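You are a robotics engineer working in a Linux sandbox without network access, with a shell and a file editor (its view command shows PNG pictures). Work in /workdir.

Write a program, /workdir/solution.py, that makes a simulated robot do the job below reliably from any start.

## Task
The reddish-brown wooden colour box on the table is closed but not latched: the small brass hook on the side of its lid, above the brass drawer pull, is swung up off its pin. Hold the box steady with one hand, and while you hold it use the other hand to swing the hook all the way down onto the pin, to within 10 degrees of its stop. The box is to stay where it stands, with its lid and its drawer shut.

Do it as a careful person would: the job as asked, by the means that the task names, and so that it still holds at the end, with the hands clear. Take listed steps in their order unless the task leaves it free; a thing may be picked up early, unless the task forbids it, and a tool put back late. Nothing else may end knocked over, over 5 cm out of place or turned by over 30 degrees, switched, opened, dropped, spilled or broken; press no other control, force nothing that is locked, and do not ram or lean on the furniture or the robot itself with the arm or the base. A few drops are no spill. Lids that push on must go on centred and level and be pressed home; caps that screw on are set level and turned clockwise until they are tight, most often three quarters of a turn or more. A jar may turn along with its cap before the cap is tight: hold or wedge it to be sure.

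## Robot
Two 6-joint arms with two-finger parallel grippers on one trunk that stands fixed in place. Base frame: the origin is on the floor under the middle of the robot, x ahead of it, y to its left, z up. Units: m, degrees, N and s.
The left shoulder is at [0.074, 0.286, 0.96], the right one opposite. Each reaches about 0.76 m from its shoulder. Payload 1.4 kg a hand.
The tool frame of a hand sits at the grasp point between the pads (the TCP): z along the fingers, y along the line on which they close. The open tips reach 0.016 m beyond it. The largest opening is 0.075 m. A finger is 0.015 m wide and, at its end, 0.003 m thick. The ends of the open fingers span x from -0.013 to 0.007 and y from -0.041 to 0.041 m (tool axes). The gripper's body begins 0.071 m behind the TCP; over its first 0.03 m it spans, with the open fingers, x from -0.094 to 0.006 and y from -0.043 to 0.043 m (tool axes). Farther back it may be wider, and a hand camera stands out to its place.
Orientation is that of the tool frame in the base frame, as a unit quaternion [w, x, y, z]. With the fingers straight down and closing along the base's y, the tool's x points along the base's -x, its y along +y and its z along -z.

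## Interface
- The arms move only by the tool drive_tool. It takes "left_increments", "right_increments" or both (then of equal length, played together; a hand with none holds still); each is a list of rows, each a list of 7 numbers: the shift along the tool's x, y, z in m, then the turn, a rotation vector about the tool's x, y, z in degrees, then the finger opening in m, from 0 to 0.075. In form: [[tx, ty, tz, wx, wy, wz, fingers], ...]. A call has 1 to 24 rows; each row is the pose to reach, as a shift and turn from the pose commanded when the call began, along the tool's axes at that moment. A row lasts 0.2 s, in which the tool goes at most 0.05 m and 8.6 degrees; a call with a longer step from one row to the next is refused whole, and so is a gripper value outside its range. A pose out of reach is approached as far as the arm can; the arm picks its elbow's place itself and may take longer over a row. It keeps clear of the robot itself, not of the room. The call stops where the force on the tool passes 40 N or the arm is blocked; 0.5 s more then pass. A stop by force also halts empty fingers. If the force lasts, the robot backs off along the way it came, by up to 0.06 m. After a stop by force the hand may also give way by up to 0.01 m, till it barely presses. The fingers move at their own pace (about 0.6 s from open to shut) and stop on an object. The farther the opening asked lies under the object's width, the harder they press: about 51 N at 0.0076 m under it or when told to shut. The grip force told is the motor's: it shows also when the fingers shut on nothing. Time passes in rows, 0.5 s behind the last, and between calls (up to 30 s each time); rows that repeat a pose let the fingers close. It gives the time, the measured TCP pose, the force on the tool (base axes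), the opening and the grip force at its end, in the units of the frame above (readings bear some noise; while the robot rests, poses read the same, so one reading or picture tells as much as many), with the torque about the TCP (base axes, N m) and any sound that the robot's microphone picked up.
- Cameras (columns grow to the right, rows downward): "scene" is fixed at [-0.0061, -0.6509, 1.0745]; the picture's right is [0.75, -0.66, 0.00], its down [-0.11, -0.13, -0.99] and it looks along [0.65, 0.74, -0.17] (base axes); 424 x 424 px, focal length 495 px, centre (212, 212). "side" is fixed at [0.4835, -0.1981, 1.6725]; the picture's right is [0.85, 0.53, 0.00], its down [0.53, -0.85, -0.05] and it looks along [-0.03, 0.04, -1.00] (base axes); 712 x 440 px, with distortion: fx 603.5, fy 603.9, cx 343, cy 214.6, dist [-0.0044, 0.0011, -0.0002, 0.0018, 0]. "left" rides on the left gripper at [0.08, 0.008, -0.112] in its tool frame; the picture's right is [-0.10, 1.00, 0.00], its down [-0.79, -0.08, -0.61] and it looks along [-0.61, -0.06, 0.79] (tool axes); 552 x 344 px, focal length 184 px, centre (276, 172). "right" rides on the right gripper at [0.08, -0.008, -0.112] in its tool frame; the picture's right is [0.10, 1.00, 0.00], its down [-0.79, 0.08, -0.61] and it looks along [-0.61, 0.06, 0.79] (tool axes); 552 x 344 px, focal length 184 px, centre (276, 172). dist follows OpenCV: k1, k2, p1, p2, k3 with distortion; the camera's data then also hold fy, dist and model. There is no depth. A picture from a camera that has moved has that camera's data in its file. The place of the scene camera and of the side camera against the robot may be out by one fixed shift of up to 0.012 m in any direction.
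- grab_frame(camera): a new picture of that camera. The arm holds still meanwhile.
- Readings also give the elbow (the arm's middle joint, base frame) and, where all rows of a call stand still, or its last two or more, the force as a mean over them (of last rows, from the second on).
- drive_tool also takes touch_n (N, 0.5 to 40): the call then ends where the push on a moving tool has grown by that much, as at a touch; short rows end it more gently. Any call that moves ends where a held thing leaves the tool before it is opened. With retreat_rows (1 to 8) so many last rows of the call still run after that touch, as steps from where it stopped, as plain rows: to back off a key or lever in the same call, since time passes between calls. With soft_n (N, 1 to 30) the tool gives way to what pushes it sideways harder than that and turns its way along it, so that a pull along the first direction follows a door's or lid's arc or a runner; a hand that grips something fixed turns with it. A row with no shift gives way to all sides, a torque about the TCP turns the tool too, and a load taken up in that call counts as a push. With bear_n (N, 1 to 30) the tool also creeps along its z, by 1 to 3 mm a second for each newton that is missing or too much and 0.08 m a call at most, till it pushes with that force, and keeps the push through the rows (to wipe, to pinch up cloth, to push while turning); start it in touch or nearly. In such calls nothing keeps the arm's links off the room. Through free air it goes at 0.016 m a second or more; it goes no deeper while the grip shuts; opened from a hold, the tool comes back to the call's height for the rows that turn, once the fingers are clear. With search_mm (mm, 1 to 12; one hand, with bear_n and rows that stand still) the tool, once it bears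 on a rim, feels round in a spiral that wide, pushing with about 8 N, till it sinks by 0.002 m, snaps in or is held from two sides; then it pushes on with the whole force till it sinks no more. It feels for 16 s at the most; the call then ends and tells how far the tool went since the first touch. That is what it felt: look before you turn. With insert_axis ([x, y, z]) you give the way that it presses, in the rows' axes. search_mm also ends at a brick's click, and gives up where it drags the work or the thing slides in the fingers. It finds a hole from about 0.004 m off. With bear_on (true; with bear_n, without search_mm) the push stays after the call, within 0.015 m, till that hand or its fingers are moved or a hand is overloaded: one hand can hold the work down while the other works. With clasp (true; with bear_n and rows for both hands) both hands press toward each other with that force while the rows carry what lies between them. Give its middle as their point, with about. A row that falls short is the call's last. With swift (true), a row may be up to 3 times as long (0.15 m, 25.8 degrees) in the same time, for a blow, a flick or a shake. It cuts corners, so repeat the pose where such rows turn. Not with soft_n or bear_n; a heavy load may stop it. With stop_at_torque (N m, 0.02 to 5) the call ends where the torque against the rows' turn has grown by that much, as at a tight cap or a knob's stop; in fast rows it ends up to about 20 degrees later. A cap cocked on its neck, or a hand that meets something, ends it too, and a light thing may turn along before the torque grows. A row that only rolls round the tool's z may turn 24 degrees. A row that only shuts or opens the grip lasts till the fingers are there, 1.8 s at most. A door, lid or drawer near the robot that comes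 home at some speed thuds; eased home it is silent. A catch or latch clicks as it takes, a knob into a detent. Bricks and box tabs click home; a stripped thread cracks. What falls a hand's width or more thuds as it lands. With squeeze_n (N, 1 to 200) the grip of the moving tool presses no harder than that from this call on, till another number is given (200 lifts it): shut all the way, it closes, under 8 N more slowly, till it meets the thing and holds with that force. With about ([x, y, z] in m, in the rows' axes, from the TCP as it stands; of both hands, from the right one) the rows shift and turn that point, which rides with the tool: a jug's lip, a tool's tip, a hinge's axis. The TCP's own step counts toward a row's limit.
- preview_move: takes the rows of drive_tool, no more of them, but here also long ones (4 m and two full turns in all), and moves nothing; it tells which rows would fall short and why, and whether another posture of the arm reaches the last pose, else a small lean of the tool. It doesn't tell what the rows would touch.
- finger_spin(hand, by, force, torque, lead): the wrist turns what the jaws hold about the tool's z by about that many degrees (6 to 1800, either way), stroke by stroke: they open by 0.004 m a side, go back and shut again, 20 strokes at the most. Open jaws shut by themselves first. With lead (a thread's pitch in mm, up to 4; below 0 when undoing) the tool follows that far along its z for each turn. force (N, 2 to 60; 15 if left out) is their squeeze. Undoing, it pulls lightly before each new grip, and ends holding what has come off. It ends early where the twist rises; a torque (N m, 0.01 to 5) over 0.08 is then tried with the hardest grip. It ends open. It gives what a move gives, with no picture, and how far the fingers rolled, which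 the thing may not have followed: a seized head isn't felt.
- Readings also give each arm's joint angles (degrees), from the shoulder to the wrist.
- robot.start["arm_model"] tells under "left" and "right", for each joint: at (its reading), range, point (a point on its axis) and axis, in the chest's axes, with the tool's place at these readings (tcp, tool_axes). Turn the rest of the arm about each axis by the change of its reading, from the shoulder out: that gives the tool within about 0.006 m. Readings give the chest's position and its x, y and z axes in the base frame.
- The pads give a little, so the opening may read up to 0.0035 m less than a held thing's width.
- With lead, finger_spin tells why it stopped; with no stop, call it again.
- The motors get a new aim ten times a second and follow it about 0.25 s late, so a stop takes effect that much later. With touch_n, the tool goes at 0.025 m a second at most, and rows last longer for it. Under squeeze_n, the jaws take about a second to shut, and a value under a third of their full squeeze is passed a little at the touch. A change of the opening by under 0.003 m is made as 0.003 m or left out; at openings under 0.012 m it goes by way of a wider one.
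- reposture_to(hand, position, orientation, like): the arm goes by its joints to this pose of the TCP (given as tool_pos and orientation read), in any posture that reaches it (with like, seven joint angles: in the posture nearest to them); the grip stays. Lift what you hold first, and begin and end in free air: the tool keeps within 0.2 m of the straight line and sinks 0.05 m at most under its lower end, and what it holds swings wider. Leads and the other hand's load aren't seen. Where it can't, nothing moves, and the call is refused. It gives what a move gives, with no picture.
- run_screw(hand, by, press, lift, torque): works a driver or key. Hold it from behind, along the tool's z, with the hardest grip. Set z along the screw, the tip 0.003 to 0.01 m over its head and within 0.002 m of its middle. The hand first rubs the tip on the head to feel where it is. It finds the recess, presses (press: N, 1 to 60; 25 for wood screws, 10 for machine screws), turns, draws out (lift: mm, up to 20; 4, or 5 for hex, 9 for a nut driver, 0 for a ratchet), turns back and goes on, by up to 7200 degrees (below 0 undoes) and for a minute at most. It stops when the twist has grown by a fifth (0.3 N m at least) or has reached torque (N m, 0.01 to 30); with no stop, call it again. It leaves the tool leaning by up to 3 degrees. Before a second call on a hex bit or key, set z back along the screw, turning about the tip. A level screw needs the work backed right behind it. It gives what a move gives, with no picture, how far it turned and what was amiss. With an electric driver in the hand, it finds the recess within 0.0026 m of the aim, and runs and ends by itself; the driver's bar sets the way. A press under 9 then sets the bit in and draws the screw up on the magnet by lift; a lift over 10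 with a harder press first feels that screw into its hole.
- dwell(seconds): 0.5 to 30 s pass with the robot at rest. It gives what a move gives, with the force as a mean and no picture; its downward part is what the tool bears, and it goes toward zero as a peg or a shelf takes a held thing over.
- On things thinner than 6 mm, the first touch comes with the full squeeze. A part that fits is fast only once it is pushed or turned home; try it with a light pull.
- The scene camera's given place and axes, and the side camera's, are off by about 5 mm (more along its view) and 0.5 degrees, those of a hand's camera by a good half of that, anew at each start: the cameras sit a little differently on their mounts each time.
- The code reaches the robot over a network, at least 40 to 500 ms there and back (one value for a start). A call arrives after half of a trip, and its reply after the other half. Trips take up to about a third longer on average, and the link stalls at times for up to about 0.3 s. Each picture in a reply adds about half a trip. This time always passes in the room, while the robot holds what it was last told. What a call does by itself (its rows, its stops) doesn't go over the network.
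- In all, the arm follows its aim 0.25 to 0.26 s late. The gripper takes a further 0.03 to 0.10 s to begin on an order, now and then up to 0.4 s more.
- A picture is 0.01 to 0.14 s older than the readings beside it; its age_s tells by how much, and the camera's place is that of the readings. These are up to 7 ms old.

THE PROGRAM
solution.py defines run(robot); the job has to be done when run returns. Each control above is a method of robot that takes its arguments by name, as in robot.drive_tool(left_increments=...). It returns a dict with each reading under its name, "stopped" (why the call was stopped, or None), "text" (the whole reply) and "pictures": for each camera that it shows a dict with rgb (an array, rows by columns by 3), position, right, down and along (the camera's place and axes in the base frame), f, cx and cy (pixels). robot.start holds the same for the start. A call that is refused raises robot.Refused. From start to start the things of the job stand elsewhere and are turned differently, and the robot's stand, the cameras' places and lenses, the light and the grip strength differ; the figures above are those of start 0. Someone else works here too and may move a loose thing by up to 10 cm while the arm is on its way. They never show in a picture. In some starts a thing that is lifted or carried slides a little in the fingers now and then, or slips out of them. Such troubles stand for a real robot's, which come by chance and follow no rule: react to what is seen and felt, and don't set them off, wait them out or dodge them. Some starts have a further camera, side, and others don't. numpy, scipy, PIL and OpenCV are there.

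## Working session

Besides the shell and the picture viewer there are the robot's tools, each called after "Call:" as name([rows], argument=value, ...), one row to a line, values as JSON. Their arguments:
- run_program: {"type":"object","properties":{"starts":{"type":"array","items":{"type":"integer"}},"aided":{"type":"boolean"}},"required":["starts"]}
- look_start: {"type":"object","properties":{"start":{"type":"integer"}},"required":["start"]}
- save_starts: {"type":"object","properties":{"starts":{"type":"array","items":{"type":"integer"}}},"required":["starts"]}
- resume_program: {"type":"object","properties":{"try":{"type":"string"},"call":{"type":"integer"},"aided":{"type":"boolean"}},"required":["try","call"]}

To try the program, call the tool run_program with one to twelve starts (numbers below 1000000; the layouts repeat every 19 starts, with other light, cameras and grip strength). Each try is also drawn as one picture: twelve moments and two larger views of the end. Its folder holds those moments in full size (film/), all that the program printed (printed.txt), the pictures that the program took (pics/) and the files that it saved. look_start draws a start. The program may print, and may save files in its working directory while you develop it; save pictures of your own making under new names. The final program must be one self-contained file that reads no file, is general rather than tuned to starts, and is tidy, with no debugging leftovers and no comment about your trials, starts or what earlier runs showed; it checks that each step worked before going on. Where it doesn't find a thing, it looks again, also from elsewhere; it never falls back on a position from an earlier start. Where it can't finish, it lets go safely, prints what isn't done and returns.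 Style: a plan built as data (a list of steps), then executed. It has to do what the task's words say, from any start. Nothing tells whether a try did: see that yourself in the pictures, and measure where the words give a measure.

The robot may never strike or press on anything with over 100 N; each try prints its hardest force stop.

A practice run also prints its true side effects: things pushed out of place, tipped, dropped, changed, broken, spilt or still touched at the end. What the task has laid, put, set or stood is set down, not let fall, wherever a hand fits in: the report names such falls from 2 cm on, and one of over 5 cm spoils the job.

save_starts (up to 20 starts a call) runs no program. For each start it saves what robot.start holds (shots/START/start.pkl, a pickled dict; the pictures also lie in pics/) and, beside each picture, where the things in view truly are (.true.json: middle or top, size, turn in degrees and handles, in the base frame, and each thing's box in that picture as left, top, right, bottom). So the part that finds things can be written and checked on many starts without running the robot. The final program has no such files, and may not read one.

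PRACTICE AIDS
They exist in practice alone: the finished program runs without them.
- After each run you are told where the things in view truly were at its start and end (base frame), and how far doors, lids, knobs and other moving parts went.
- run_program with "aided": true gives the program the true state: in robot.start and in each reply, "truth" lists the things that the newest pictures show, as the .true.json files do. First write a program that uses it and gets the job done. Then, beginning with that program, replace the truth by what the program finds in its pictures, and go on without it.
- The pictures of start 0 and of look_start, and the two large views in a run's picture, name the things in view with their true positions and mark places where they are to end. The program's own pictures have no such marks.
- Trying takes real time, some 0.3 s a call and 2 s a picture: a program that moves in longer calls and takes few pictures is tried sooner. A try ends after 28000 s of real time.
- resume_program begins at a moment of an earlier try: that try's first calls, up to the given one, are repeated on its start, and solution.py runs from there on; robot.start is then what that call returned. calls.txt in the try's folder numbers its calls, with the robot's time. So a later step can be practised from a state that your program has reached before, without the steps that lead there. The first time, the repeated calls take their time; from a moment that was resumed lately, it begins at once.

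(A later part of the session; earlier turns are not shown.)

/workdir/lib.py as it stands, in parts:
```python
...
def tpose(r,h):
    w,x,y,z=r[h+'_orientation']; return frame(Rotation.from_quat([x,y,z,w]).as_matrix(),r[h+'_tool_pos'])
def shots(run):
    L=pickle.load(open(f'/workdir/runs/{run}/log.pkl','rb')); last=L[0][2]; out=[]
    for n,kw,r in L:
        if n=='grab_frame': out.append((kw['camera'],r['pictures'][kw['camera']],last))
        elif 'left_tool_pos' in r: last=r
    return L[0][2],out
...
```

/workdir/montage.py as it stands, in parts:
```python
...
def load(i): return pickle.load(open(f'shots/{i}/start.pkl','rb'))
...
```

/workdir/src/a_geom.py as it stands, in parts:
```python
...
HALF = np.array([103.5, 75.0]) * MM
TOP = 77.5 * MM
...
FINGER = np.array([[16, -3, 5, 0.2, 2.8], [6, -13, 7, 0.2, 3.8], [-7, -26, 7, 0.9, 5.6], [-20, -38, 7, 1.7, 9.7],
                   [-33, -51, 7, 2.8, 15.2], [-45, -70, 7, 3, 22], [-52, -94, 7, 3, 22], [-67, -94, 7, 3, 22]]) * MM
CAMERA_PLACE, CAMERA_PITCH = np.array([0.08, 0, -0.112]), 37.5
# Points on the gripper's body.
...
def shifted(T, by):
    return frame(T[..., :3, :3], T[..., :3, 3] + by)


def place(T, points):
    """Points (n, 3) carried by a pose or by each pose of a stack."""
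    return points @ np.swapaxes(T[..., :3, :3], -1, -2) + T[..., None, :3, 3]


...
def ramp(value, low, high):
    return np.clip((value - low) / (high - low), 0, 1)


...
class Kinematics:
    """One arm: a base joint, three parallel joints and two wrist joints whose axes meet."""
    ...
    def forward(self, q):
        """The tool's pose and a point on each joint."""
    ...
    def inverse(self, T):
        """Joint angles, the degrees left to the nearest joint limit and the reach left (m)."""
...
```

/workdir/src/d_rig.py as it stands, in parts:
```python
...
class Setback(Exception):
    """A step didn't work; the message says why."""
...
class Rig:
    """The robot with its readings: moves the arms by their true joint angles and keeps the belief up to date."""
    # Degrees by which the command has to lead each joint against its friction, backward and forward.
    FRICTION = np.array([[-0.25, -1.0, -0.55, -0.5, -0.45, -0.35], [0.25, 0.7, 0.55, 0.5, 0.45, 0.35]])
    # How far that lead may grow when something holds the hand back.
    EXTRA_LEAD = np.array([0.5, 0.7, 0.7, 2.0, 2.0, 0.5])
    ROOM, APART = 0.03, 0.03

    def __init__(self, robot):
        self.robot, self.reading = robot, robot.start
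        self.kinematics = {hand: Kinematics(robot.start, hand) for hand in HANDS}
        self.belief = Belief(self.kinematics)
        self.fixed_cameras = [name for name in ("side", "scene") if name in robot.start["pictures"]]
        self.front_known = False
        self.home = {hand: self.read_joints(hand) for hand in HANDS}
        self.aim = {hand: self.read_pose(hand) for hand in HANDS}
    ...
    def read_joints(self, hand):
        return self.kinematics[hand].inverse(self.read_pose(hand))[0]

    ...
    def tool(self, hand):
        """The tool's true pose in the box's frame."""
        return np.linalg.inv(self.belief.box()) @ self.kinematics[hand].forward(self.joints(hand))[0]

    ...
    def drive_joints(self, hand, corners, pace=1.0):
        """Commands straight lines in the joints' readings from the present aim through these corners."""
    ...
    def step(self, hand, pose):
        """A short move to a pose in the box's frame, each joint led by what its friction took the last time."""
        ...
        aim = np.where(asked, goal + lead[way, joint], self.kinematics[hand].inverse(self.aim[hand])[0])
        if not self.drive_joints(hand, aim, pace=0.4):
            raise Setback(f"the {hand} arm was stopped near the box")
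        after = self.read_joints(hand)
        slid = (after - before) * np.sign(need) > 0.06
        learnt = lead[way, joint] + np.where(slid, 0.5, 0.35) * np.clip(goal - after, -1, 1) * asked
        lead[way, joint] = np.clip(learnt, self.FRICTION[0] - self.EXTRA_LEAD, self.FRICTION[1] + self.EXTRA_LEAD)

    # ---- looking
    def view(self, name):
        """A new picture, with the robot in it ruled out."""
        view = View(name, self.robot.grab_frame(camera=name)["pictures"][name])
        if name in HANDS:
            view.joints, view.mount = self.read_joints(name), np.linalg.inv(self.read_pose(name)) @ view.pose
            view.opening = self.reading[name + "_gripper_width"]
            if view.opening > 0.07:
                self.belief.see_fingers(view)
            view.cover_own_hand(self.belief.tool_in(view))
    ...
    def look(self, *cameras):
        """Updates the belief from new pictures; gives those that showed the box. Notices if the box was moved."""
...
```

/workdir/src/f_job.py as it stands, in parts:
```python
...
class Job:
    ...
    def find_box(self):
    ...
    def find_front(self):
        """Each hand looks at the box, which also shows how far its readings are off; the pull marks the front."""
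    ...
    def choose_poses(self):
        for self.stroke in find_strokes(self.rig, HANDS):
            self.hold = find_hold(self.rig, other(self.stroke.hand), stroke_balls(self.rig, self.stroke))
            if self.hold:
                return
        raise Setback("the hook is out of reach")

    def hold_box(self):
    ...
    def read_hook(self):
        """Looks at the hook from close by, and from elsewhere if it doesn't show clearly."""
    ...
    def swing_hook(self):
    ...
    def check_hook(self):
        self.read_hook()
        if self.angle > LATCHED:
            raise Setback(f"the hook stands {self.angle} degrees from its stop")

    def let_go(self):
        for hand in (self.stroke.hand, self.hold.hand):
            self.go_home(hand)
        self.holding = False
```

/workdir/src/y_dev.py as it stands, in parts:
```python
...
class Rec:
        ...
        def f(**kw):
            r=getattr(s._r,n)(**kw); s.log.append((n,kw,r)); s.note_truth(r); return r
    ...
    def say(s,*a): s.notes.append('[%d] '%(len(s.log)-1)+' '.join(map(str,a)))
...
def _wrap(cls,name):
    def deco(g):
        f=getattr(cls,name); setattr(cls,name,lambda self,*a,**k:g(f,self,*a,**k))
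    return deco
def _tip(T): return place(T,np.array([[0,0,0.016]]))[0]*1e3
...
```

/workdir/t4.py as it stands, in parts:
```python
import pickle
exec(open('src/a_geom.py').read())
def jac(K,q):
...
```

```bash
cd /workdir; cat src/e_poses.py src/f_job.py src/x_press.py src/y_dev.py mk.sh lib.py
```

```text
# ---------------------------------------------------------------- choosing poses (all in the box's frame)
Stroke = namedtuple("Stroke", "hand opening sides rest")
Hold = namedtuple("Hold", "hand pose")

# Places of the fingertip in mm: to the right of its lane, off the box's face, above the pivot.
HOVER, EDGE, START, BOTTOM, ASIDE = (0, 6, 40), (0, 4, 10), (0, 1.2, 6), (0, 1.2, -20), (-8, 5, -20)
STROKE_SPAN = [HOVER, EDGE, BOTTOM, (9, 1.2, -20)]


def fingertip(opening, sides):
    """The corners of the end of the finger, or of the shut pair, that does the work."""
    return np.vstack([finger_points(side, opening, FINGER[:1, 0]) for side in sides])


def stroke_rest(angles, opening, sides):
    """Tool poses with the fingertip on the face at the pivot's height, in the lane that it goes down.

    angles: the roll about the fingers, their lean into the face and their tilt to the right."""
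    roll, lean, tilt = angles.T
    R = turn(-Y, tilt) @ turn(X, lean) @ np.array([[0, 1, 0], [1, 0, 0], [0, 0, -1]]) @ turn(Z, roll)
    corners = place(frame(R), fingertip(opening, sides))
    tip = np.c_[corners[..., 0].mean(1), corners[..., 1].max(1), corners[..., 2].mean(1)]
    return frame(R, PIVOT + np.outer(-15.5 + 5 * R[:, 0, 2], X) * MM - tip)


def stroke_pose(rest, spot):
    return shifted(rest, np.multiply(spot, [MM, -MM, MM]))


def stroke_scores(rig, hand, angles, opening, sides):
    """How well each way to hold the hand suits the stroke; below 0 it won't do."""
    rest = stroke_rest(angles, opening, sides)
    poses = np.stack([stroke_pose(rest, spot) for spot in STROKE_SPAN], 1)
    _, spare, reach = rig.solve(hand, poses)
    margin = np.minimum(spare.min(1) / 6, reach.min(1) / 0.008)
    near = np.flatnonzero(margin > 0)[:1000]
    unchecked = np.flatnonzero(margin > 0)[1000:]
    margin[unchecked] = -1
    depths = np.r_[16:-10:-3, -11:-68:-4] * MM
    shape = np.vstack([finger_points(side, opening, depths) for side in (-1, 1)] + [BODY])
    lever = np.clip(np.linalg.norm(shape - fingertip(opening, sides).mean(0), axis=1), 0.005, 0.15)
    points, wrist = place(poses[near, 2:], shape), place(poses[near, 2:], WRIST_BALLS[:, :3])
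    pull = np.linalg.norm(np.maximum(abs(points - [0, FACE, PULL_HEIGHT]) - [0.013, 0.012, 0.008], 0), axis=-1)
    gaps = [box_distance(points) / lever / np.radians(2), pull / 0.005, points[..., 2] / 0.02,
            (box_distance(wrist) - WRIST_BALLS[:, 3]) / 0.004, (wrist[..., 2] - WRIST_BALLS[:, 3]) / 0.02]
    margin[near] = np.min([margin[near]] + [gap.min((1, 2)) for gap in gaps], 0)
    camera = place(poses[:, 1], CAMERA_PLACE[None])[:, 0] - PIVOT
    roll, lean, tilt = angles.T
    liking = (np.minimum(-camera[:, 1], 0.06) / 0.04 + np.minimum(camera[:, 2], 0.05) / 0.1 + len(sides)
              + abs(np.sin(np.radians(roll))) - np.maximum(lean - 32, 0) / 15 - abs(tilt - 10) / 50
              + np.minimum(spare.min(1), 20) / 20 + np.minimum(reach.min(1), 0.04) / 0.04)
    return np.where(margin > 0.75, 10 * np.minimum(margin, 2) + liking, margin - 1)


def find_strokes(rig, hands):
    """Ways to make the stroke, best first: with the fingers shut, then with one of the open fingers."""
    for grips in ([(SHUT, (-1, 1))], [(OPEN, (-1,)), (OPEN, (1,))]):
        found = []
        for hand, (opening, sides) in itertools.product(hands, grips):
            angles = rig.rng.uniform((-180, -2, -85), (180, 50, 85), (6000, 3))
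            scores = stroke_scores(rig, hand, angles, opening, sides)
            for _ in range(4):
                best = angles[scores.argmax()]
                scores[(abs(angles - best) < [45, 60, 25]).all(1)] = -np.inf
                for width in (2, 1, 0.4):
                    around = best + width * np.vstack([np.zeros(3), rig.rng.normal(size=(100, 3)) * [5, 2.5, 4]])
                    near = stroke_scores(rig, hand, around, opening, sides)
                    best = around[near.argmax()]
                if near.max() > 0:
                    rest = stroke_rest(best[None], opening, sides)[0]
                    found.append((near.max(), Stroke(hand, opening, sides, rest)))
        yield from (stroke for _, stroke in sorted(found, key=lambda entry: -entry[0]))


def stroke_balls(rig, stroke):
    q = rig.solve(stroke.hand, np.array([stroke_pose(stroke.rest, spot) for spot in (HOVER, BOTTOM)]))[0]
    return rig.kinematics[stroke.hand].balls(q, stroke.opening).reshape(-1, 4)


def stroke_length(stroke):
    """How far to the right (mm) the fingertip goes at the bottom till it has the hook at its stop."""
    shifts = np.arange(-4, 14, 0.25)
    poses = stroke_pose(stroke.rest, BOTTOM + np.outer(shifts, X))
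    x, y, z = np.moveaxis(place(np.linalg.inv(poses), PIVOT + HOOK[:, :3]), -1, 0)
    far, near, inner, outer = (np.interp(-z, -FINGER[:, 0], FINGER[:, k]) for k in (1, 2, 3, 4))
    gaps = []
    for side in stroke.sides:
        across = side * y - stroke.opening / 2
        beyond = np.maximum([z - FINGER[0, 0], (far - x) * 0.7, x - near, across - outer, inner - across], 0)
        gaps.append(np.linalg.norm(beyond, axis=0) - HOOK[:, 3])
    return shifts[np.maximum(np.min(gaps, (0, 2)), 0).argmin()]


def find_hold(rig, hand, work):
    """The best pose for shut fingers that press on the lid, clear of these balls of the other arm, or None."""
    x, y, slant, heading, roll = rig.rng.uniform((-0.075, -0.03, 0, -80, -180), (0.075, 0.05, 50, 80, 180), (5000, 5)).T
    R = turn(Z, heading - rig.belief.x[3]) @ turn(Y, 180 - slant) @ turn(Z, roll)
    lowest = place(frame(R), fingertip(SHUT, (-1, 1)))[..., 2].min(1)
    poses = frame(R, np.c_[np.c_[x, y] - R[:, :2, 2] * FINGER[0, 0], TOP - lowest])
    q, spare, reach = rig.solve(hand, np.stack([poses, shifted(poses, 0.05 * Z)], 1))
    able = np.flatnonzero((spare.min(1) > 6) & (reach.min(1) > 0.015))
    if not len(able):
        return None
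    balls = rig.kinematics[hand].balls(q[able, 0], SHUT)
    gap = ball_gap(balls, work)
    room = room_gap(balls[:, 2 * len(FINGER_BALLS):], rig.belief.box())
    scores = (np.minimum(gap, 0.08) / 0.02 - slant[able] / 10 - np.hypot(x, y)[able] / 0.05
              + np.minimum(spare[able].min(1), 15) / 15 - abs(q[able, 0, 5]) / 100)
    scores[(gap < rig.APART) | (room < 0.015)] = -np.inf
    return Hold(hand, poses[able[scores.argmax()]]) if np.isfinite(scores.max()) else None


def find_views(rig, hand, target, distances, azimuths, elevations, liking):
    """True joint angles from which a hand's camera sees the target, best first.

    liking scores the camera's places (box frame); seeing the box's corners and a short way count as well."""
    limits = np.transpose([distances, azimuths, elevations, (-180, 180), (14, 30), (-25, 25)])
    distance, azimuth, elevation, roll, pitch, aside = rig.rng.uniform(*limits, (12000, 6)).T
    ray = turn(Z, azimuth + 180) @ turn(Y, 90 + elevation) @ turn(Z, roll)
    eyes, R = target - ray[..., 2] * distance[:, None], ray @ turn(Y, pitch) @ turn(X, aside)
    cameras = frame(R, eyes)
    poses = cameras @ np.linalg.inv(frame(turn(Y, -CAMERA_PITCH), CAMERA_PLACE))
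    q, spare, reach = rig.solve(hand, poses)
    able = np.flatnonzero((spare > 5) & (reach > 0.012))[:2500]
    balls = rig.kinematics[hand].balls(q[able], rig.opening[hand])
    able = able[(room_gap(balls, rig.belief.box()) > 0.025) & (ball_gap(balls, rig.balls(other(hand))) > 0.04)]
    corners = place(np.linalg.inv(cameras[able]), grid(*np.c_[-HALF, HALF], (0, TOP)))
    up, sideways = (corners[..., k] / np.maximum(corners[..., 2], 1e-3) for k in (0, 1))
    seen = (abs(up) < 0.85) & (abs(sideways) < 1.4) & ((up > 0.15) | (abs(sideways) > 0.6 - up))
    scores = liking(eyes[able]) + seen.mean(1) - np.linalg.norm(q[able] - rig.joints(hand), axis=1) / 400
    return q[able[np.argsort(-scores)]]


# ---------------------------------------------------------------- the job
LATCHED = 5  # degrees from the stop that count as home


class Job:
    def __init__(self, robot):
        self.rig = Rig(robot)
        self.stroke = self.hold = self.angle = None
        self.holding, self.strokes_made, self.way_out = False, 0, {hand: [] for hand in HANDS}

    def go_to_one_of(self, hand, choices):
        for q in choices:
            if self.rig.route(hand, q, self.rig.opening[hand]) is not None:
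                return self.rig.travel(hand, q)
        raise Setback(f"the {hand} hand has no place to look from")

    def go_home(self, hand):
        self.back_off(hand)
        self.rig.travel(hand, self.rig.home[hand] + self.rig.belief.offset(hand))

    def back_off(self, hand):
        """Takes a hand away from the box by the way that was noted when it went there."""
        while self.way_out[hand]:
            self.rig.step(hand, self.way_out[hand].pop(0))

    def settle(self, hand, pose, tolerance, tries=5):
        """Steps toward a pose, looking after each step, till the tool is within the tolerance (mm along each axis)."""
        for _ in range(tries):
            self.rig.step(hand, pose)
            seen = self.rig.look(hand)
            if np.all(abs(self.rig.tool(hand)[:3, 3] - pose[:3, 3]) < np.multiply(tolerance, MM)):
                return hand in seen
        return False

    # ---- the steps of the plan
    def find_box(self):
        rig = self.rig
        for hand, y in ((None, 0), ("right", -0.2), ("left", 0.2), ("right", 0.05), ("left", -0.05)):
            if hand:
                rig.belief.put_box(0.62, y, 0)
                self.go_to_one_of(hand, find_views(rig, hand, np.zeros(3), (0.42, 0.5), (140, 220), (35, 55),
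                                                   lambda eyes: eyes[:, 2])[:5])
            sighting = rig.search([rig.view(name) for name in rig.fixed_cameras + list(HANDS)])
            if sighting:
                rig.belief = sighting.belief
            if hand:
                self.go_home(hand)
            if sighting:
                return
        raise Setback("the box was not found")

    def find_front(self):
        """Each hand looks at the box, which also shows how far its readings are off; the pull marks the front."""
        rig, evidence = self.rig, 0
        for count, hand in enumerate(HANDS * 3):
            slant = (0.5, 0.5, 0.9, 0.9, 0.7, 0.7)[count]
            self.go_to_one_of(hand, find_views(rig, hand, TOP / 2 * Z, (0.27, 0.34), (-180, 180), (25, 50),
                                               lambda eyes: 2 * np.minimum(abs(unit(eyes)[:, 1]), slant))[:5])
            views = rig.look(*rig.fixed_cameras, hand)
            evidence += sum(rig.belief.pull_evidence(view) for view in views.values())
            self.go_home(hand)
            if count and abs(evidence) > 0.9:
                if evidence < 0:
                    rig.belief.turn_box_round()
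                rig.front_known = True
                return
        raise Setback("the front of the box could not be told from its back")

    def choose_poses(self):
        for self.stroke in find_strokes(self.rig, HANDS):
            self.hold = find_hold(self.rig, other(self.stroke.hand), stroke_balls(self.rig, self.stroke))
            if self.hold:
                return
        raise Setback("the hook is out of reach")

    def hold_box(self):
        rig, (hand, pose) = self.rig, self.hold
        above = shifted(pose, 0.05 * Z)
        rig.travel(hand, rig.solve(hand, above)[0], SHUT)
        rig.look(*rig.fixed_cameras, hand)
        self.way_out[hand] = [above]
        for height in (0.02, 0.004):
            self.settle(hand, shifted(pose, height * Z), (6, 6, 3), tries=3)
        self.press(hand, pose)
        self.holding = True

    def press(self, hand, pose):
        pass

    def read_hook(self):
        """Looks at the hook from close by, and from elsewhere if it doesn't show clearly."""
        rig, hand, tried = self.rig, self.stroke.hand, [np.ones(3)]

        def liking(eyes):
            apart = np.linalg.norm(eyes[:, None] - tried, axis=-1).min(1)
            off = eyes - PIVOT
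            return 2 * np.minimum(-0.14 * off[:, 1] / np.sum(off * off, 1), 0.9) + 2 * np.minimum(apart / 0.06, 1)

        for _ in range(4):
            self.go_to_one_of(hand, find_views(rig, hand, PIVOT - 0.012 * Z, (0.12, 0.22), (-160, -20), (8, 50),
                                               liking)[:5])
            view = rig.look(hand).get(hand)
            self.angle, clearness = rig.belief.hook_angle(view) if view else (None, 0)
            if clearness > 0.08:
                return
            tried.append(place(rig.tool(hand), CAMERA_PLACE[None])[0])
        self.angle = None
        raise Setback("the hook could not be made out")

    def swing_hook(self):
        rig, (hand, opening, _, rest) = self.rig, self.stroke
        pose = partial(stroke_pose, rest)
        rig.travel(hand, rig.solve(hand, pose(HOVER))[0], opening)
        rig.look(hand)
        self.way_out[hand] = [pose(HOVER)]
        self.settle(hand, pose((0, 5, 22)), (4, 3, 5), tries=3)
        self.settle(hand, pose(EDGE), (3, 2, 3))
        self.settle(hand, pose(START), (2.5, 1, 3))
        self.way_out[hand] = [pose(ASIDE), pose(ASIDE + 25 * Z), pose(HOVER)]
        for spot in np.linspace(START, BOTTOM, 7)[1:]:
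            self.settle(hand, pose(spot), (3, 1.5, 3), tries=2)
        for shift in np.linspace(0, stroke_length(self.stroke) + 2 + 1.5 * self.strokes_made, 4)[1:]:
            self.settle(hand, pose(BOTTOM + shift * X), (1.5, 2, 3), tries=2)
        self.strokes_made += 1
        self.back_off(hand)

    def check_hook(self):
        self.read_hook()
        if self.angle > LATCHED:
            raise Setback(f"the hook stands {self.angle} degrees from its stop")

    def let_go(self):
        for hand in (self.stroke.hand, self.hold.hand):
            self.go_home(hand)
        self.holding = False
def main(robot):
    J=Job(robot); rig=J.rig
    J.find_box(); J.find_front(); J.choose_poses(); J.hold_box()
    hand,pose=J.hold; K=rig.kinematics[hand]
    def st(tag):
        r=rig.reading; robot.say(tag,'tip',_tip(rig.tool(hand)),'lag',K.inverse(rig.aim[hand])[0]-rig.read_joints(hand),'F',r.get(hand+'_mean force'),r[hand+'_torque'],r['stopped'])
    for d in (0,-2,-4,-6): rig.step(hand,shifted(pose,d*MM*Z))
    rig.look(hand); A=rig.aim[hand]; rec=[]
    for d in (0,3,6,9,12,15,18,21):
        P=shifted(A,-d*MM*Z); rig.drive(hand,np.array([P]*4)); st(f'down {d}'); rec.append((P,rig.reading))
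    rig.look('scene',hand)
    rig.drive_joints(hand,K.inverse(shifted(A,0.02*Z))[0]); st('up')
    for d in (4,2): rig.step(hand,shifted(pose,d*MM*Z))
    down=(rig.aim[hand][:3,:3].T@-Z).tolist()
    try:
        rig.drive(hand,np.array([rig.aim[hand]]*15),bear_n=8,bear_on=True,insert_axis=down); st('bear'); robot.say(rig.reading['text'][-300:])
        rig.look('scene',hand); rig.reading=robot.dwell(seconds=2); st('dwell')
    except robot.Refused as e: robot.say('refused',e)
    pickle.dump(rec,open('rec.pkl','wb'))


import pickle,time
class Rec:
    """records every call"""
    def __init__(s,robot):
        s._r=robot; s.start=robot.start; s.Refused=robot.Refused; s.log=[('start',{},robot.start)]; s.truth={}; s.notes=[]
        s.note_truth(robot.start)
    def note_truth(s,r):
        for t in r.get('truth',[]) or []: s.truth[t['name']]=t
    def __getattr__(s,n):
        def f(**kw):
            r=getattr(s._r,n)(**kw); s.log.append((n,kw,r)); s.note_truth(r); return r
        return f
    def say(s,*a): s.notes.append('[%d] '%(len(s.log)-1)+' '.join(map(str,a)))
    def save(s):
        pickle.dump(s.log,open('log.pkl','wb')); open('notes.txt','w').write('\n'.join(s.notes)+'\n')
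np.set_printoptions(precision=1,suppress=True,linewidth=200)
def _wrap(cls,name):
    def deco(g):
        f=getattr(cls,name); setattr(cls,name,lambda self,*a,**k:g(f,self,*a,**k))
    return deco
def _tip(T): return place(T,np.array([[0,0,0.016]]))[0]*1e3
@_wrap(Rig,'step')
def _(f,s,hand,pose,*a,**k):
    q0=s.read_joints(hand); r=f(s,hand,pose,*a,**k); s._target=pose
    s.robot.say('step',hand,'to',_tip(pose),'err',_tip(s.tool(hand))-_tip(pose),'dq',s.read_joints(hand)-q0,'lag',s.kinematics[hand].inverse(s.aim[hand])[0]-s.read_joints(hand),'F',s.reading[hand+'_force']); return r
@_wrap(Rig,'travel')
def _(f,s,hand,goal,*a,**k):
    s._target=np.linalg.inv(s.belief.box())@s.kinematics[hand].forward(goal)[0]; s.robot.say('travel',hand,goal.round()); return f(s,hand,goal,*a,**k)
@_wrap(Rig,'try_place')
def _(f,s,views,rough=None):
    r=f(s,views,rough); s._seen=' '.join('%s %d/%d'%(v.name,a,b) for v,a,b in zip(views,r.hits,r.pieces))
    if rough is not None: s.robot.say('   try',np.round(rough,2)*[100,100,1],s._seen)
    return r
@_wrap(Rig,'look')
def _(f,s,*c):
    h=c[-1]; t=time.process_time(); r=f(s,*c); hk=s.robot.truth.get('brass hook',{}).get('now')
    s.robot.say('  look',s._seen,'err',_tip(s.tool(h))-_tip(s._target) if h in HANDS and hasattr(s,'_target') else '','hook',hk,'%.1fs'%(time.process_time()-t)); return r
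@_wrap(Belief,'hook_angle')
def _(f,s,v):
    r=f(s,v); REC.say('  hook_angle',r[0],round(float(r[1]),2)); return r
@_wrap(Belief,'pull_evidence')
def _(f,s,v):
    r=f(s,v); REC.say('  pull',v.name,round(float(r),2)); return r
def angles(R):
    z=R[:,2]; lean=np.degrees(np.arcsin(z[1])); tilt=np.degrees(np.arctan2(z[0],-z[2])); M=(turn(-Y,tilt)@turn(X,lean)@np.array([[0,1,0],[1,0,0],[0,0,-1]])).T@R
    return np.round([np.degrees(np.arctan2(M[1,0],M[0,0])),lean,tilt])
@_wrap(Job,'choose_poses')
def _(f,s):
    f(s); REC.say('CHOSE box',s.rig.belief.x[:4]*[1e3,1e3,1e3,1],s.stroke.hand,s.stroke.sides,angles(s.stroke.rest[:3,:3]),'hold',_tip(s.hold.pose),'slant',round(np.degrees(np.arccos(-s.hold.pose[2,2]))),'off',s.rig.belief.offset('left'),s.rig.belief.offset('right'))
_run=globals().get('run')
def run(robot):
    global REC
    REC=Rec(robot)
    try: (globals().get('main') or _run)(REC)
    finally: REC.save()
#!/bin/bash
# mk.sh [experiment]: dev build
cd /workdir; cat src/[a-w]_*.py src/y_dev.py ${1:+src/x_$1.py} > solution.py
import pickle,glob,sys,os
exec(''.join(open(f).read() for f in sorted(glob.glob('/workdir/src/[a-w]_*.py'))))
np.set_printoptions(precision=2,suppress=True,linewidth=200)
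TR=pickle.load(open('/workdir/truth.pkl','rb'))
def tbox(i):
    x,y,z,yaw=TR[i%19]; return frame(turn(Z,yaw),[x,y,z])
def tpose(r,h):
    w,x,y,z=r[h+'_orientation']; return frame(Rotation.from_quat([x,y,z,w]).as_matrix(),r[h+'_tool_pos'])
def shots(run):
    L=pickle.load(open(f'/workdir/runs/{run}/log.pkl','rb')); last=L[0][2]; out=[]
    for n,kw,r in L:
        if n=='grab_frame': out.append((kw['camera'],r['pictures'][kw['camera']],last))
        elif 'left_tool_pos' in r: last=r
    return L[0][2],out
def draw(view,box,sc=2,front=True,dbg=True):
    im=cv2.resize((view.rgb*(0.6+0.4*view.free[...,None])).astype(np.uint8)[:,:,::-1],None,fx=sc,fy=sc,interpolation=cv2.INTER_CUBIC)
    S=lambda p:tuple(int(round(v*16)) for v in ((p+.5)*sc-.5))
    if False:
        for c,n,f,l,e,t,k in zip(*DEBUG):
            col=(0,255,0) if t>.4 and abs(e)<1 else (0,0,255) if t>.4 else (255,100,0)
            cv2.circle(im,S(c),24,col,-1,cv2.LINE_AA,4)
    else:
        for p,q,o,k in box_lines(np.linalg.inv(box)[:3,3],front):
            for x in view.project(place(box,np.linspace(p,q,30))):
                if abs(x).max()<2000: cv2.circle(im,S(x),14,(0,255,0),-1,cv2.LINE_AA,4)
    return im
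def mont(ims,n,f='dbg/a.png'):
    h=max(i.shape[0] for i in ims); w=max(i.shape[1] for i in ims)
    ims=[np.pad(i,((0,h-i.shape[0]),(0,w-i.shape[1]),(0,0))) for i in ims]
    while len(ims)%n: ims.append(ims[0]*0)
    cv2.imwrite('/workdir/'+f,np.vstack([np.hstack(ims[j:j+n]) for j in range(0,len(ims),n)]))
def mkview(bel,name,p,r):
    v=View(name,p); K=bel.kinematics; q={h:K[h].inverse(tpose(r,h))[0] for h in HANDS}
    if name in HANDS:
        v.joints=q[name]; v.mount=np.linalg.inv(tpose(r,name))@v.pose; v.opening=r[name+'_gripper_width']
        if v.opening>0.07: bel.see_fingers(v)
        v.cover_own_hand(bel.tool_in(v))
    for h in HANDS:
        if h!=name: v.cover_balls(bel.camera(v,bel.x),K[h].balls(q[h]+bel.offset(h),r[h+'_gripper_width']))
    return v
```

```bash
cd /workdir; cat runs/007_start10/notes.txt | cut -c1-220; ls runs/007_start0 runs/007_start0/film runs/007_start0/pics; python3 - <<'E'
import pickle
L=pickle.load(open('runs/007_start0/log.pkl','rb'))
for n,kw,r in L[43:44]: print(r['text'])
E
```

```text
[4]    try [62. 10.  0.] side 51/71 scene 67/86 left 14/21 right 0/0
[4] travel left [ 10.  58.  49.  50. 100. -52.]
[9]   look side 46/68 scene 65/86 left 30/40 err [7.  9.  2.6] hook 80.0 0.7s
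[9]   pull side 0.0
[9]   pull scene 1.0
[9]   pull left 0.0
[9] travel left [30. 15. 89. 77. 88. 27.]
[10] travel right [23. 61. 47. 70. 70. 15.]
[15]   look side 50/58 scene 69/86 right 15/19 err [ 2.8 -1.  -2.4] hook 80.0 0.3s
[15]   pull side 0.0
[15]   pull scene 0.98
[15]   pull right 0.0
[15] travel right [31. 16. 88. 77. 91. 31.]
[16] CHOSE box [612.  101.8 761.7  -3. ] right (-1, 1) [-82.  32.  35.] hold [-56.2  33.6  78.6] slant 17 off [-0.5  0.1  0.3  1.  -1.4 -3.7] [0.1 0.2 0.  0.6 1.  0.1]
[16] travel left [14. 48. 56. 60. 89. 61.]
[20]   look side 40/70 scene 66/93 left 43/60 err [1.7 1.2 1.4] hook 80.0 0.9s
[21] step left to [-56.2  33.6  98.6] err [-0.9  0.2 -2. ] dq [ 0.4 -0.1  7.8 -7.4  0.7  1.4] lag [ 0.2 -1.4  0.9 -0.9  0.3  0.5] F [7.8, -2.2, 0.3]
[22]   look left 46/70 err [ 0.2  2.7 -3. ] hook 80.0 0.5s
[23] step left to [-56.2  33.6  82.6] err [-0.4 -0.8  2. ] dq [ 0.3 -0.5  3.6 -3.9 -0.3  0.3] lag [ 0.2 -0.9  0.3 -0.5 -0.4  0.2] F [6.5, -0.8, -0.7]
[24]   look left 47/74 err [ 0.  -0.6  1.5] hook 80.0 0.7s
[25] step left to [-56.2  33.6  78.6] err [-0.4 -1.2 -0.8] dq [-0.   0.2  1.2 -1.4 -0.3  0. ] lag [ 0.2  1.  -0.3  0.2 -0.1  0.2] F [-4.8, 1.5, 0.4]
[26] step left to [-56.2  33.6  76.6] err [-0.2 -0.6  1.1] dq [ 0.1  0.3 -0.7  0.7  0.4  0.1] lag [ 0.1  0.9 -0.4  0.3  0.3  0.1] F [-6.5, 1.3, 0.3]
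[27] step left to [-56.2  33.6  74.6] err [0.3 1.6 3. ] dq [-0.3 -0.   0.1 -0.1 -0.   0. ] lag [-0.1  1.1  0.4 -0.8  0.4  0.1] F [-3.8, -0.1, 2.5]
[28] step left to [-56.2  33.6  72.6] err [ 0.  -0.4  4.8] dq [ 0.2  0.1 -0.1  0.   0.  -0. ] lag [ 0.1  1.2  1.  -1.4  0.3  0.1] F [-0.3, 0.4, 3.9]
[29]   look left 44/76 err [ 0.1 -0.9  6.3] hook 80.0 0.7s
[30] down 0 tip [-56.1  32.7  78.9] lag [ 0.1  1.2  1.  -1.4  0.3  0.1] F [-1.2, 0.57, 4.06] [0.04, 0.11, -0.01] None
[31] down 3 tip [-54.5  32.1  78.7] lag [ 0.2  1.3  1.2 -1.4  0.4  0.1] F [2.22, 0.04, 5.19] [0.05, 0.16, -0.04] None
[32] down 6 tip [-54.   31.9  78.6] lag [ 0.1  1.4  1.8 -2.1  0.4  0.1] F [3.1, -0.68, 6.49] [0.04, 0.13, -0.03] None
[33] down 9 tip [-53.4  31.3  78.2] lag [ 0.1  1.7  1.7 -2.   0.5  0.1] F [3.7, -0.59, 7.55] [0.09, 0.15, 0.0] None
[34] down 12 tip [-52.6  31.   78.1] lag [ 0.1  1.9  2.  -2.3  0.6 -0. ] F [2.7, 0.09, 7.93] [0.06, 0.17, -0.01] None
[35] down 15 tip [-51.6  30.3  77.9] lag [ 0.2  2.3  1.8 -2.1  0.8  0.1] F [3.72, -0.51, 9.35] [0.04, 0.25, -0.03] None
[36] down 18 tip [-51.2  29.9  77.7] lag [ 0.2  2.5  2.  -2.3  1.   0.1] F [1.89, 0.2, 9.91] [0.08, 0.16, -0.02] None
[37] down 21 tip [-50.1  29.3  77.5] lag [ 0.2  2.6  2.3 -2.5  1.1 -0. ] F [2.42, 0.28, 10.25] [0.09, 0.22, -0.04] None
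[39]   look scene 67/90 left 43/75 err [ 6.3 -4.   6. ] hook 79.8 0.9s
[40] up tip [-59.   33.7  87.5] lag [ 0.1  0.6 -0.7  0.2  0.3  0. ] F None [-0.05, -0.07, -0.09] None
[41] step left to [-56.2  33.6  82.6] err [ 0.5  0.5 -1.5] dq [-0.   0.7  0.3 -1.4  0.1 -0.3] lag [ 0.2  0.9  0.5 -0.6  0.4 -0.3] F [0.7, 0.0, 2.0]
[42] step left to [-56.2  33.6  80.6] err [1.2 0.5 1.3] dq [ 0.1 -0.3  0.5 -0.6  0.2 -0.2] lag [ 0.2 -0.9  0.3 -0.4  0.2 -0.1] F [8.0, -1.8, -0.3]
[43] bear tip [-48.2  31.   79.7] lag [0. 0. 0. 0. 0. 0.] F [5.88, -0.99, 6.14] [0.04, 0.17, 0.02] None
[43] 
right_gripper_force: 0.2
right_joint angles: [31.1, 14.6, 0.0, 88.8, 76.1, 90.6, 31.2]
right_elbow: [0.134, -0.2548, 1.2151]
left joints allow a turn about the tool's z of: [190.0, -50.0]
chest position: [-0.0001, -0.0001, 0.96]
chest axes: [[1.0, 0.0, 0.0001], [0.0, 1.0, 0.0], [-0.0001, 0.0, 1.0]]
[45]   look scene 65/90 left 44/75 err [ 7.8 -2.4 -1.4] hook 79.8 0.5s
[46] dwell tip [-45.2  29.5  78.8] lag [ 0.   0.2 -0.8  1.7  0.5  0.1] F [2.53, 0.0, 9.2] [0.05, 0.22, -0.01] None
runs/007_start0:
calls.txt
film
film.png
log.pkl
notes.txt
pics
printed.txt
rec.pkl
solution.py

runs/007_start0/film:
00_0s.png
01_1s.png
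02_10s.png
03_17s.png
04_31s.png
05_32s.png
06_43s.png
07_49s.png
08_59s.png
09_59s.png
10_69s.png
11_73s.png

runs/007_start0/pics:
000_left.json
000_left.png
000_right.json
000_right.png
000_scene.json
000_scene.png
000_side.json
000_side.png
001_side.json
001_side.png
002_scene.json
002_scene.png
003_left.json
003_left.png
004_right.json
004_right.png
008_side.json
008_side.png
009_scene.json
009_scene.png
010_left.json
010_left.png
015_side.json
015_side.png
016_scene.json
016_scene.png
017_right.json
017_right.png
021_side.json
021_side.png
022_scene.json
022_scene.png
023_left.json
023_left.png
025_left.json
025_left.png
028_left.json
028_left.png
034_left.json
034_left.png
046_scene.json
046_scene.png
047_left.json
047_left.png
053_scene.json
053_scene.png
054_left.json
054_left.png
time: 68.8
left_tool_pos: [0.5642, -0.0763, 0.8448]
left_orientation: [0.304, 0.152, 0.914, -0.22]
left_force: [-2.5, 1.8, 3.8]
left_mean force: [3.14, -1.4, 3.86]
left_still pressing with: 8
left_torque: [0.06, 0.02, 0.0]
left_gripper_width: 0.0
left_gripper_force: 35.6
left_joint angles: [33.3, 59.8, 0.0, 54.8, 22.0, 81.7, 17.7]
left_elbow: [0.2672, 0.1641, 1.0929]
right_tool_pos: [0.2768, -0.2781, 0.9745]
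right_orientation: [0.004, -0.001, 1.0, 0.001]
right_force: [1.3, 1.3, 0.3]
right_mean force: [1.72, 0.62, 0.58]
right_torque: [-0.01, 0.03, 0.0]
right_gripper_width: 0.0749
right_gripper_force: 0.1
right_joint angles: [4.7, -2.6, 0.0, 108.3, 73.9, 89.9, 4.7]
right_elbow: [0.068, -0.299, 1.2241]
left joints allow a turn about the tool's z of: [140.0, -100.0]
chest position: [-0.0001, -0.0, 0.9601]
chest axes: [[1.0, 0.0, 0.0001], [0.0, 1.0, 0.0], [-0.0001, 0.0, 1.0]]
```

View /workdir/runs/007_start0/film.png

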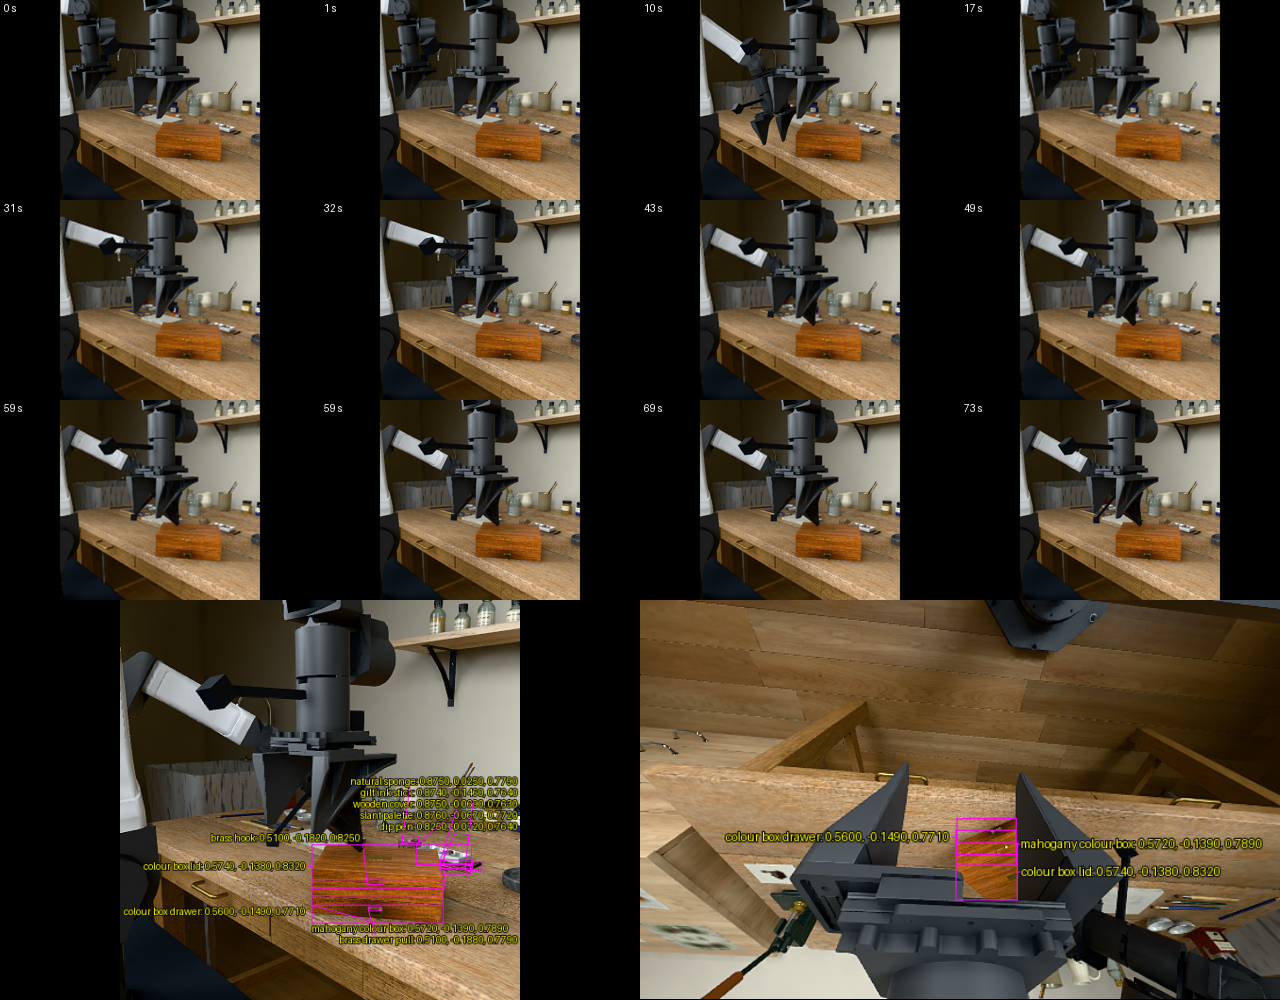

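```bash
cd /workdir; cat > t18.py <<'E'
from lib import *
for run in ('007_start0','007_start10'):
    st,_=shots(run); K=Kinematics(st,'left')
    for P,r in pickle.load(open(f'runs/{run}/rec.pkl','rb')):
        q=K.inverse(tpose(r,'left'))[0]; a=K.inverse(P)[0]
        tip=lambda q:place(K.forward(q)[0],np.array([[0,0,0.016]]))[...,0,:]
        J=(tip(q+1e-3*np.eye(6))-tip(q))/np.radians(1e-3)
        F=np.array(r['left_mean force'])
        print('lag',a-q,'tau',-J@F,'tau_z',-J[:,2]*F[2],'tip',tip(q)*1e3)
    print()
E
python3 t18.py
```

```text
lag [ 0.14  1.38  0.49  0.76 -0.37  0.02] tau [ 0.06  1.17  0.11 -0.43  0.11  0.  ] tau_z [-0.    1.6   1.    0.33  0.08 -0.04] tip [562.26 -75.02 834.4 ]
lag [ 0.13  1.54  0.85  0.24 -0.37  0.02] tau [ 0.08  2.41  1.24  0.22  0.13 -0.04] tau_z [-0.    2.59  1.61  0.54  0.13 -0.06] tip [562.26 -75.12 834.3 ]
lag [ 0.12  1.73  0.93  0.4  -0.32 -0.03] tau [ 0.04  2.44  1.33  0.31  0.14 -0.05] tau_z [-0.    2.58  1.61  0.54  0.13 -0.06] tip [563.32 -76.18 834.28]
lag [ 0.13  1.91  1.11  0.34 -0.25  0.09] tau [ 0.2   2.84  1.61  0.44  0.11 -0.04] tau_z [-0.    2.94  1.83  0.62  0.15 -0.07] tip [564.27 -76.73 834.24]
lag [ 0.08  2.23  0.91  0.71 -0.41 -0.04] tau [ 0.31  3.31  2.1   0.75  0.07 -0.05] tau_z [-0.    3.28  2.05  0.71  0.17 -0.07] tip [565.37 -77.66 834.12]
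lag [ 0.11  2.35  1.23  0.5  -0.2   0.03] tau [ 0.38  3.17  1.73  0.41  0.09 -0.04] tau_z [-0.    3.35  2.09  0.72  0.17 -0.08] tip [565.98 -78.42 834.07]
lag [ 0.1   2.52  1.09  1.17 -0.14 -0.02] tau [ 0.27  3.46  2.28  0.88  0.09 -0.06] tau_z [-0.    3.38  2.12  0.74  0.17 -0.08] tip [567.89 -80.02 833.6 ]
lag [ 0.06  2.51  0.89  2.88 -0.12  0.02] tau [ 0.43  3.3   2.14  0.82  0.03 -0.05] tau_z [-0.    3.25  2.04  0.74  0.16 -0.07] tip [572.34 -83.5  833.17]

lag [ 0.14  1.16  0.98 -1.45  0.34  0.12] tau [ 0.08  1.92  0.89 -0.05  0.11  0.  ] tau_z [-0.    2.07  1.28  0.27  0.14 -0.05] tip [562.87 130.14 843.19]
lag [ 0.16  1.35  1.17 -1.42  0.44  0.07] tau [ 0.4   2.9   2.28  0.89  0.04 -0.14] tau_z [-0.    2.65  1.64  0.36  0.18 -0.07] tip [564.37 129.48 843.02]
lag [ 0.14  1.38  1.78 -2.07  0.44  0.05] tau [ 0.19  3.69  2.99  1.24  0.16 -0.2 ] tau_z [-0.    3.32  2.06  0.45  0.22 -0.08] tip [564.87 129.18 842.92]
lag [ 0.09  1.71  1.75 -2.03  0.47  0.11] tau [ 0.34  4.31  3.5   1.46  0.14 -0.23] tau_z [-0.    3.87  2.4   0.53  0.26 -0.1 ] tip [565.45 128.55 842.65]
lag [ 0.14  1.87  2.05 -2.34  0.63 -0.02] tau [ 0.51  4.37  3.29  1.2   0.1  -0.19] tau_z [-0.    4.07  2.53  0.56  0.28 -0.11] tip [566.18 128.2  842.57]
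lag [ 0.15  2.27  1.85 -2.06  0.85  0.06] tau [ 0.38  5.25  4.1   1.6   0.2  -0.26] tau_z [-0.    4.81  2.99  0.68  0.33 -0.13] tip [567.08 127.41 842.41]
lag [ 0.19  2.48  2.05 -2.33  1.03  0.07] tau [ 0.43  5.31  3.71  1.17  0.21 -0.19] tau_z [-0.    5.1   3.18  0.73  0.35 -0.14] tip [567.5  127.05 842.23]
lag [ 0.18  2.64  2.33 -2.52  1.12 -0.02] tau [ 0.56  5.56  3.97  1.32  0.18 -0.21] tau_z [-0.    5.29  3.3   0.77  0.37 -0.15] tip [568.56 126.31 842.05]
```

```bash
cd /workdir
python3 - <<'E'
import re
s=open('src/d_rig.py').read()
s=s.replace('''    ROOM, APART = 0.03, 0.03
''','''    STIFFNESS = np.radians([90, 90, 90, 10, 10, 10])  # N m for each degree of lead
    ROOM, APART = 0.03, 0.03
''')
s=s.replace('''    # ---- looking
''','''    def support(self, hand):
        """The upward force on a resting hand."""
        self.reading = self.robot.dwell(seconds=0.6)
        return self.reading[hand + "_mean force"][2]

    def press_down(self, hand, force):
        """Leads each joint by what it takes to push straight down at the fingertips, so that they don't skid."""
        q = self.read_joints(hand)
        tips = place(self.kinematics[hand].forward(q + np.vstack([np.zeros(6), 0.01 * np.eye(6)]))[0], TIP[None])
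        yielding = (tips[0, 0, 2] - tips[1:, 0, 2]) / np.radians(0.01) / self.STIFFNESS
        for lead in np.outer(np.linspace(0.4, 2, 9) * force, yielding):
            friction = np.where(lead > 0, self.FRICTION[1], self.FRICTION[0]) * ramp(abs(lead), 0, 0.5)
            if not self.drive_joints(hand, q + lead + friction, pace=0.4) or self.support(hand) > force:
                return

    # ---- looking
''')
open('src/d_rig.py','w').write(s)
s=open('src/a_geom.py').read()
s=s.replace('''CAMERA_PLACE, CAMERA_PITCH''','''TIP = FINGER[0, 0] * Z
CAMERA_PLACE, CAMERA_PITCH''',1)
open('src/a_geom.py','w').write(s)
s=open('src/f_job.py').read()
s=s.replace('''LATCHED = 5  # degrees from the stop that count as home
''','''LATCHED = 5  # degrees from the stop that count as home
PRESS = 8  # N on the lid
''')
s=s.replace('''        self.press(hand, pose)
        self.holding = True

    def press(self, hand, pose):
        pass
''','''        for height in (0, -0.002):
            rig.step(hand, shifted(pose, height * Z))
        rig.press_down(hand, PRESS)
        rig.look(hand)
        self.check_hold()

    def check_hold(self):
        rig, hand = self.rig, self.hold.hand
        tip = place(rig.tool(hand), TIP[None])[0]
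        if np.any(abs(tip - TOP * Z) > np.r_[HALF - 0.005, 0.012]) or rig.support(hand) < PRESS / 2:
            raise Setback("the hand does not bear on the lid")
''')
open('src/f_job.py','w').write(s)
s=open('src/y_dev.py').read()
s=s.replace("@_wrap(Rig,'travel')","""@_wrap(Rig,'support')
def _(f,s,hand):
    r=f(s,hand); s.robot.say('support',hand,r,'tip',_tip(s.tool(hand)),'lag',s.kinematics[hand].inverse(s.aim[hand])[0]-s.read_joints(hand),s.reading[hand+'_mean force']); return r
@_wrap(Rig,'travel')""")
open('src/y_dev.py','w').write(s)
E
cat > src/x_seq.py <<'E'
def main(robot):
    J=Job(robot)
    J.find_box(); J.find_front(); J.choose_poses(); J.hold_box()
    try: J.read_hook()
    except Setback as e: robot.say('SETBACK',e)
    J.swing_hook()
    try: J.check_hook()
    except Setback as e: robot.say('SETBACK',e)
    J.check_hold(); J.let_go()
E
./mk.sh seq
```

```text
(no output)
```

Call:
run_program(starts=[0,10], aided=true)

```text
start 0: the program ran to its end; ended at 183 s after 97 calls; force stops 0; side effects: none; picture: runs/008_start0/film.png
truly, at the start (base frame, m): mahogany colour box middle [0.572, -0.139, 0.789], turned -52.0 degrees; brass hook middle [0.51, -0.182, 0.825], turned to 80.0 degrees (shut 0.0, open 80.0); brass drawer pull middle [0.51, -0.188, 0.779], turned to 0.1 degrees (shut 0.0, open 85.0); colour box lid middle [0.574, -0.138, 0.832], turned to -0.0 degrees (shut 0.0, open 100.0); colour box drawer middle [0.56, -0.149, 0.771], slid to 0.0 (shut 0.0, open 0.11)
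truly, at the end (base frame, m): mahogany colour box middle [0.572, -0.139, 0.789], turned -52.0 degrees; brass hook middle [0.518, -0.192, 0.812], turned to -0.0 degrees (shut 0.0, open 80.0); brass drawer pull middle [0.51, -0.188, 0.779], turned to 1.5 degrees (shut 0.0, open 85.0); colour box lid middle [0.574, -0.138, 0.832], turned to -0.0 degrees (shut 0.0, open 100.0); colour box drawer middle [0.56, -0.149, 0.771], slid to 0.0 (shut 0.0, open 0.11)
truly, parts that move: brass hook turns from 0 (shut) to 80 (open) degrees: 80 at the start, -0 to 80 on the way, -0 at the end; brass drawer pull turns from 0 (shut) to 85 (open) degrees: 0.1 at the start, 0.1 to 1.5 on the way, 1.5 at the end; colour box lid turns from 0 (shut) to 100 (open) degrees: -0 at the start, -0 to -0 on the way, -0 at the end; colour box drawer slides from 0 (shut) to 110 (open) mm: 0 at the start, 0 to 0 on the way, 0 at the end; supply drawer slides from 0 (shut) to 320 (open) mm: 0 at the start, 0 to 0 on the way, 0 at the end; right ribbon tab turns from 0 (shut) to 50 (open) degrees: -1 at the start, -1 to -1 on the way, -1 at the end; left ribbon tab turns from 0 (shut) to 50 (open) degrees: -0 at the start, -0 to -0 on the way, -0 at the end

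start 10: the program ran to its end; ended at 165 s after 95 calls; force stops 0; side effects: none; picture: runs/008_start10/film.png
truly, at the start (base frame, m): mahogany colour box middle [0.61, 0.097, 0.789], turned -4.0 degrees; brass hook middle [0.601, 0.022, 0.825], turned to 80.0 degrees (shut 0.0, open 80.0); colour box lid middle [0.61, 0.099, 0.832], turned to -0.0 degrees (shut 0.0, open 100.0); colour box drawer middle [0.609, 0.081, 0.771], slid to 0.0 (shut 0.0, open 0.11); brass drawer pull middle [0.605, 0.018, 0.779], turned to 0.1 degrees (shut 0.0, open 85.0)
truly, at the end (base frame, m): mahogany colour box middle [0.609, 0.097, 0.789], turned -3.0 degrees; brass hook middle [0.613, 0.021, 0.812], turned to -0.0 degrees (shut 0.0, open 80.0); colour box lid middle [0.609, 0.099, 0.832], turned to -0.0 degrees (shut 0.0, open 100.0); colour box drawer middle [0.608, 0.081, 0.771], slid to 0.0 (shut 0.0, open 0.11); brass drawer pull middle [0.604, 0.018, 0.779], turned to 1.3 degrees (shut 0.0, open 85.0)
truly, parts that move: brass hook turns from 0 (shut) to 80 (open) degrees: 80 at the start, -0 to 80 on the way, -0 at the end; colour box lid turns from 0 (shut) to 100 (open) degrees: -0 at the start, -0 to -0 on the way, -0 at the end; colour box drawer slides from 0 (shut) to 110 (open) mm: 0 at the start, 0 to 0 on the way, 0 at the end; brass drawer pull turns from 0 (shut) to 85 (open) degrees: 0.1 at the start, 0.1 to 1.3 on the way, 1.3 at the end; pen drawer slides from 0 (shut) to 320 (open) mm: 0 at the start, 0 to 0 on the way, 0 at the end; supply drawer slides from 0 (shut) to 320 (open) mm: 0 at the start, 0 to 0 on the way, 0 at the end; left ribbon tab turns from 0 (shut) to 50 (open) degrees: -0 at the start, -0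 to -0 on the way, -0 at the end; right ribbon tab turns from 0 (shut) to 50 (open) degrees: -1 at the start, -1 to -1 on the way, -1 at the end
```

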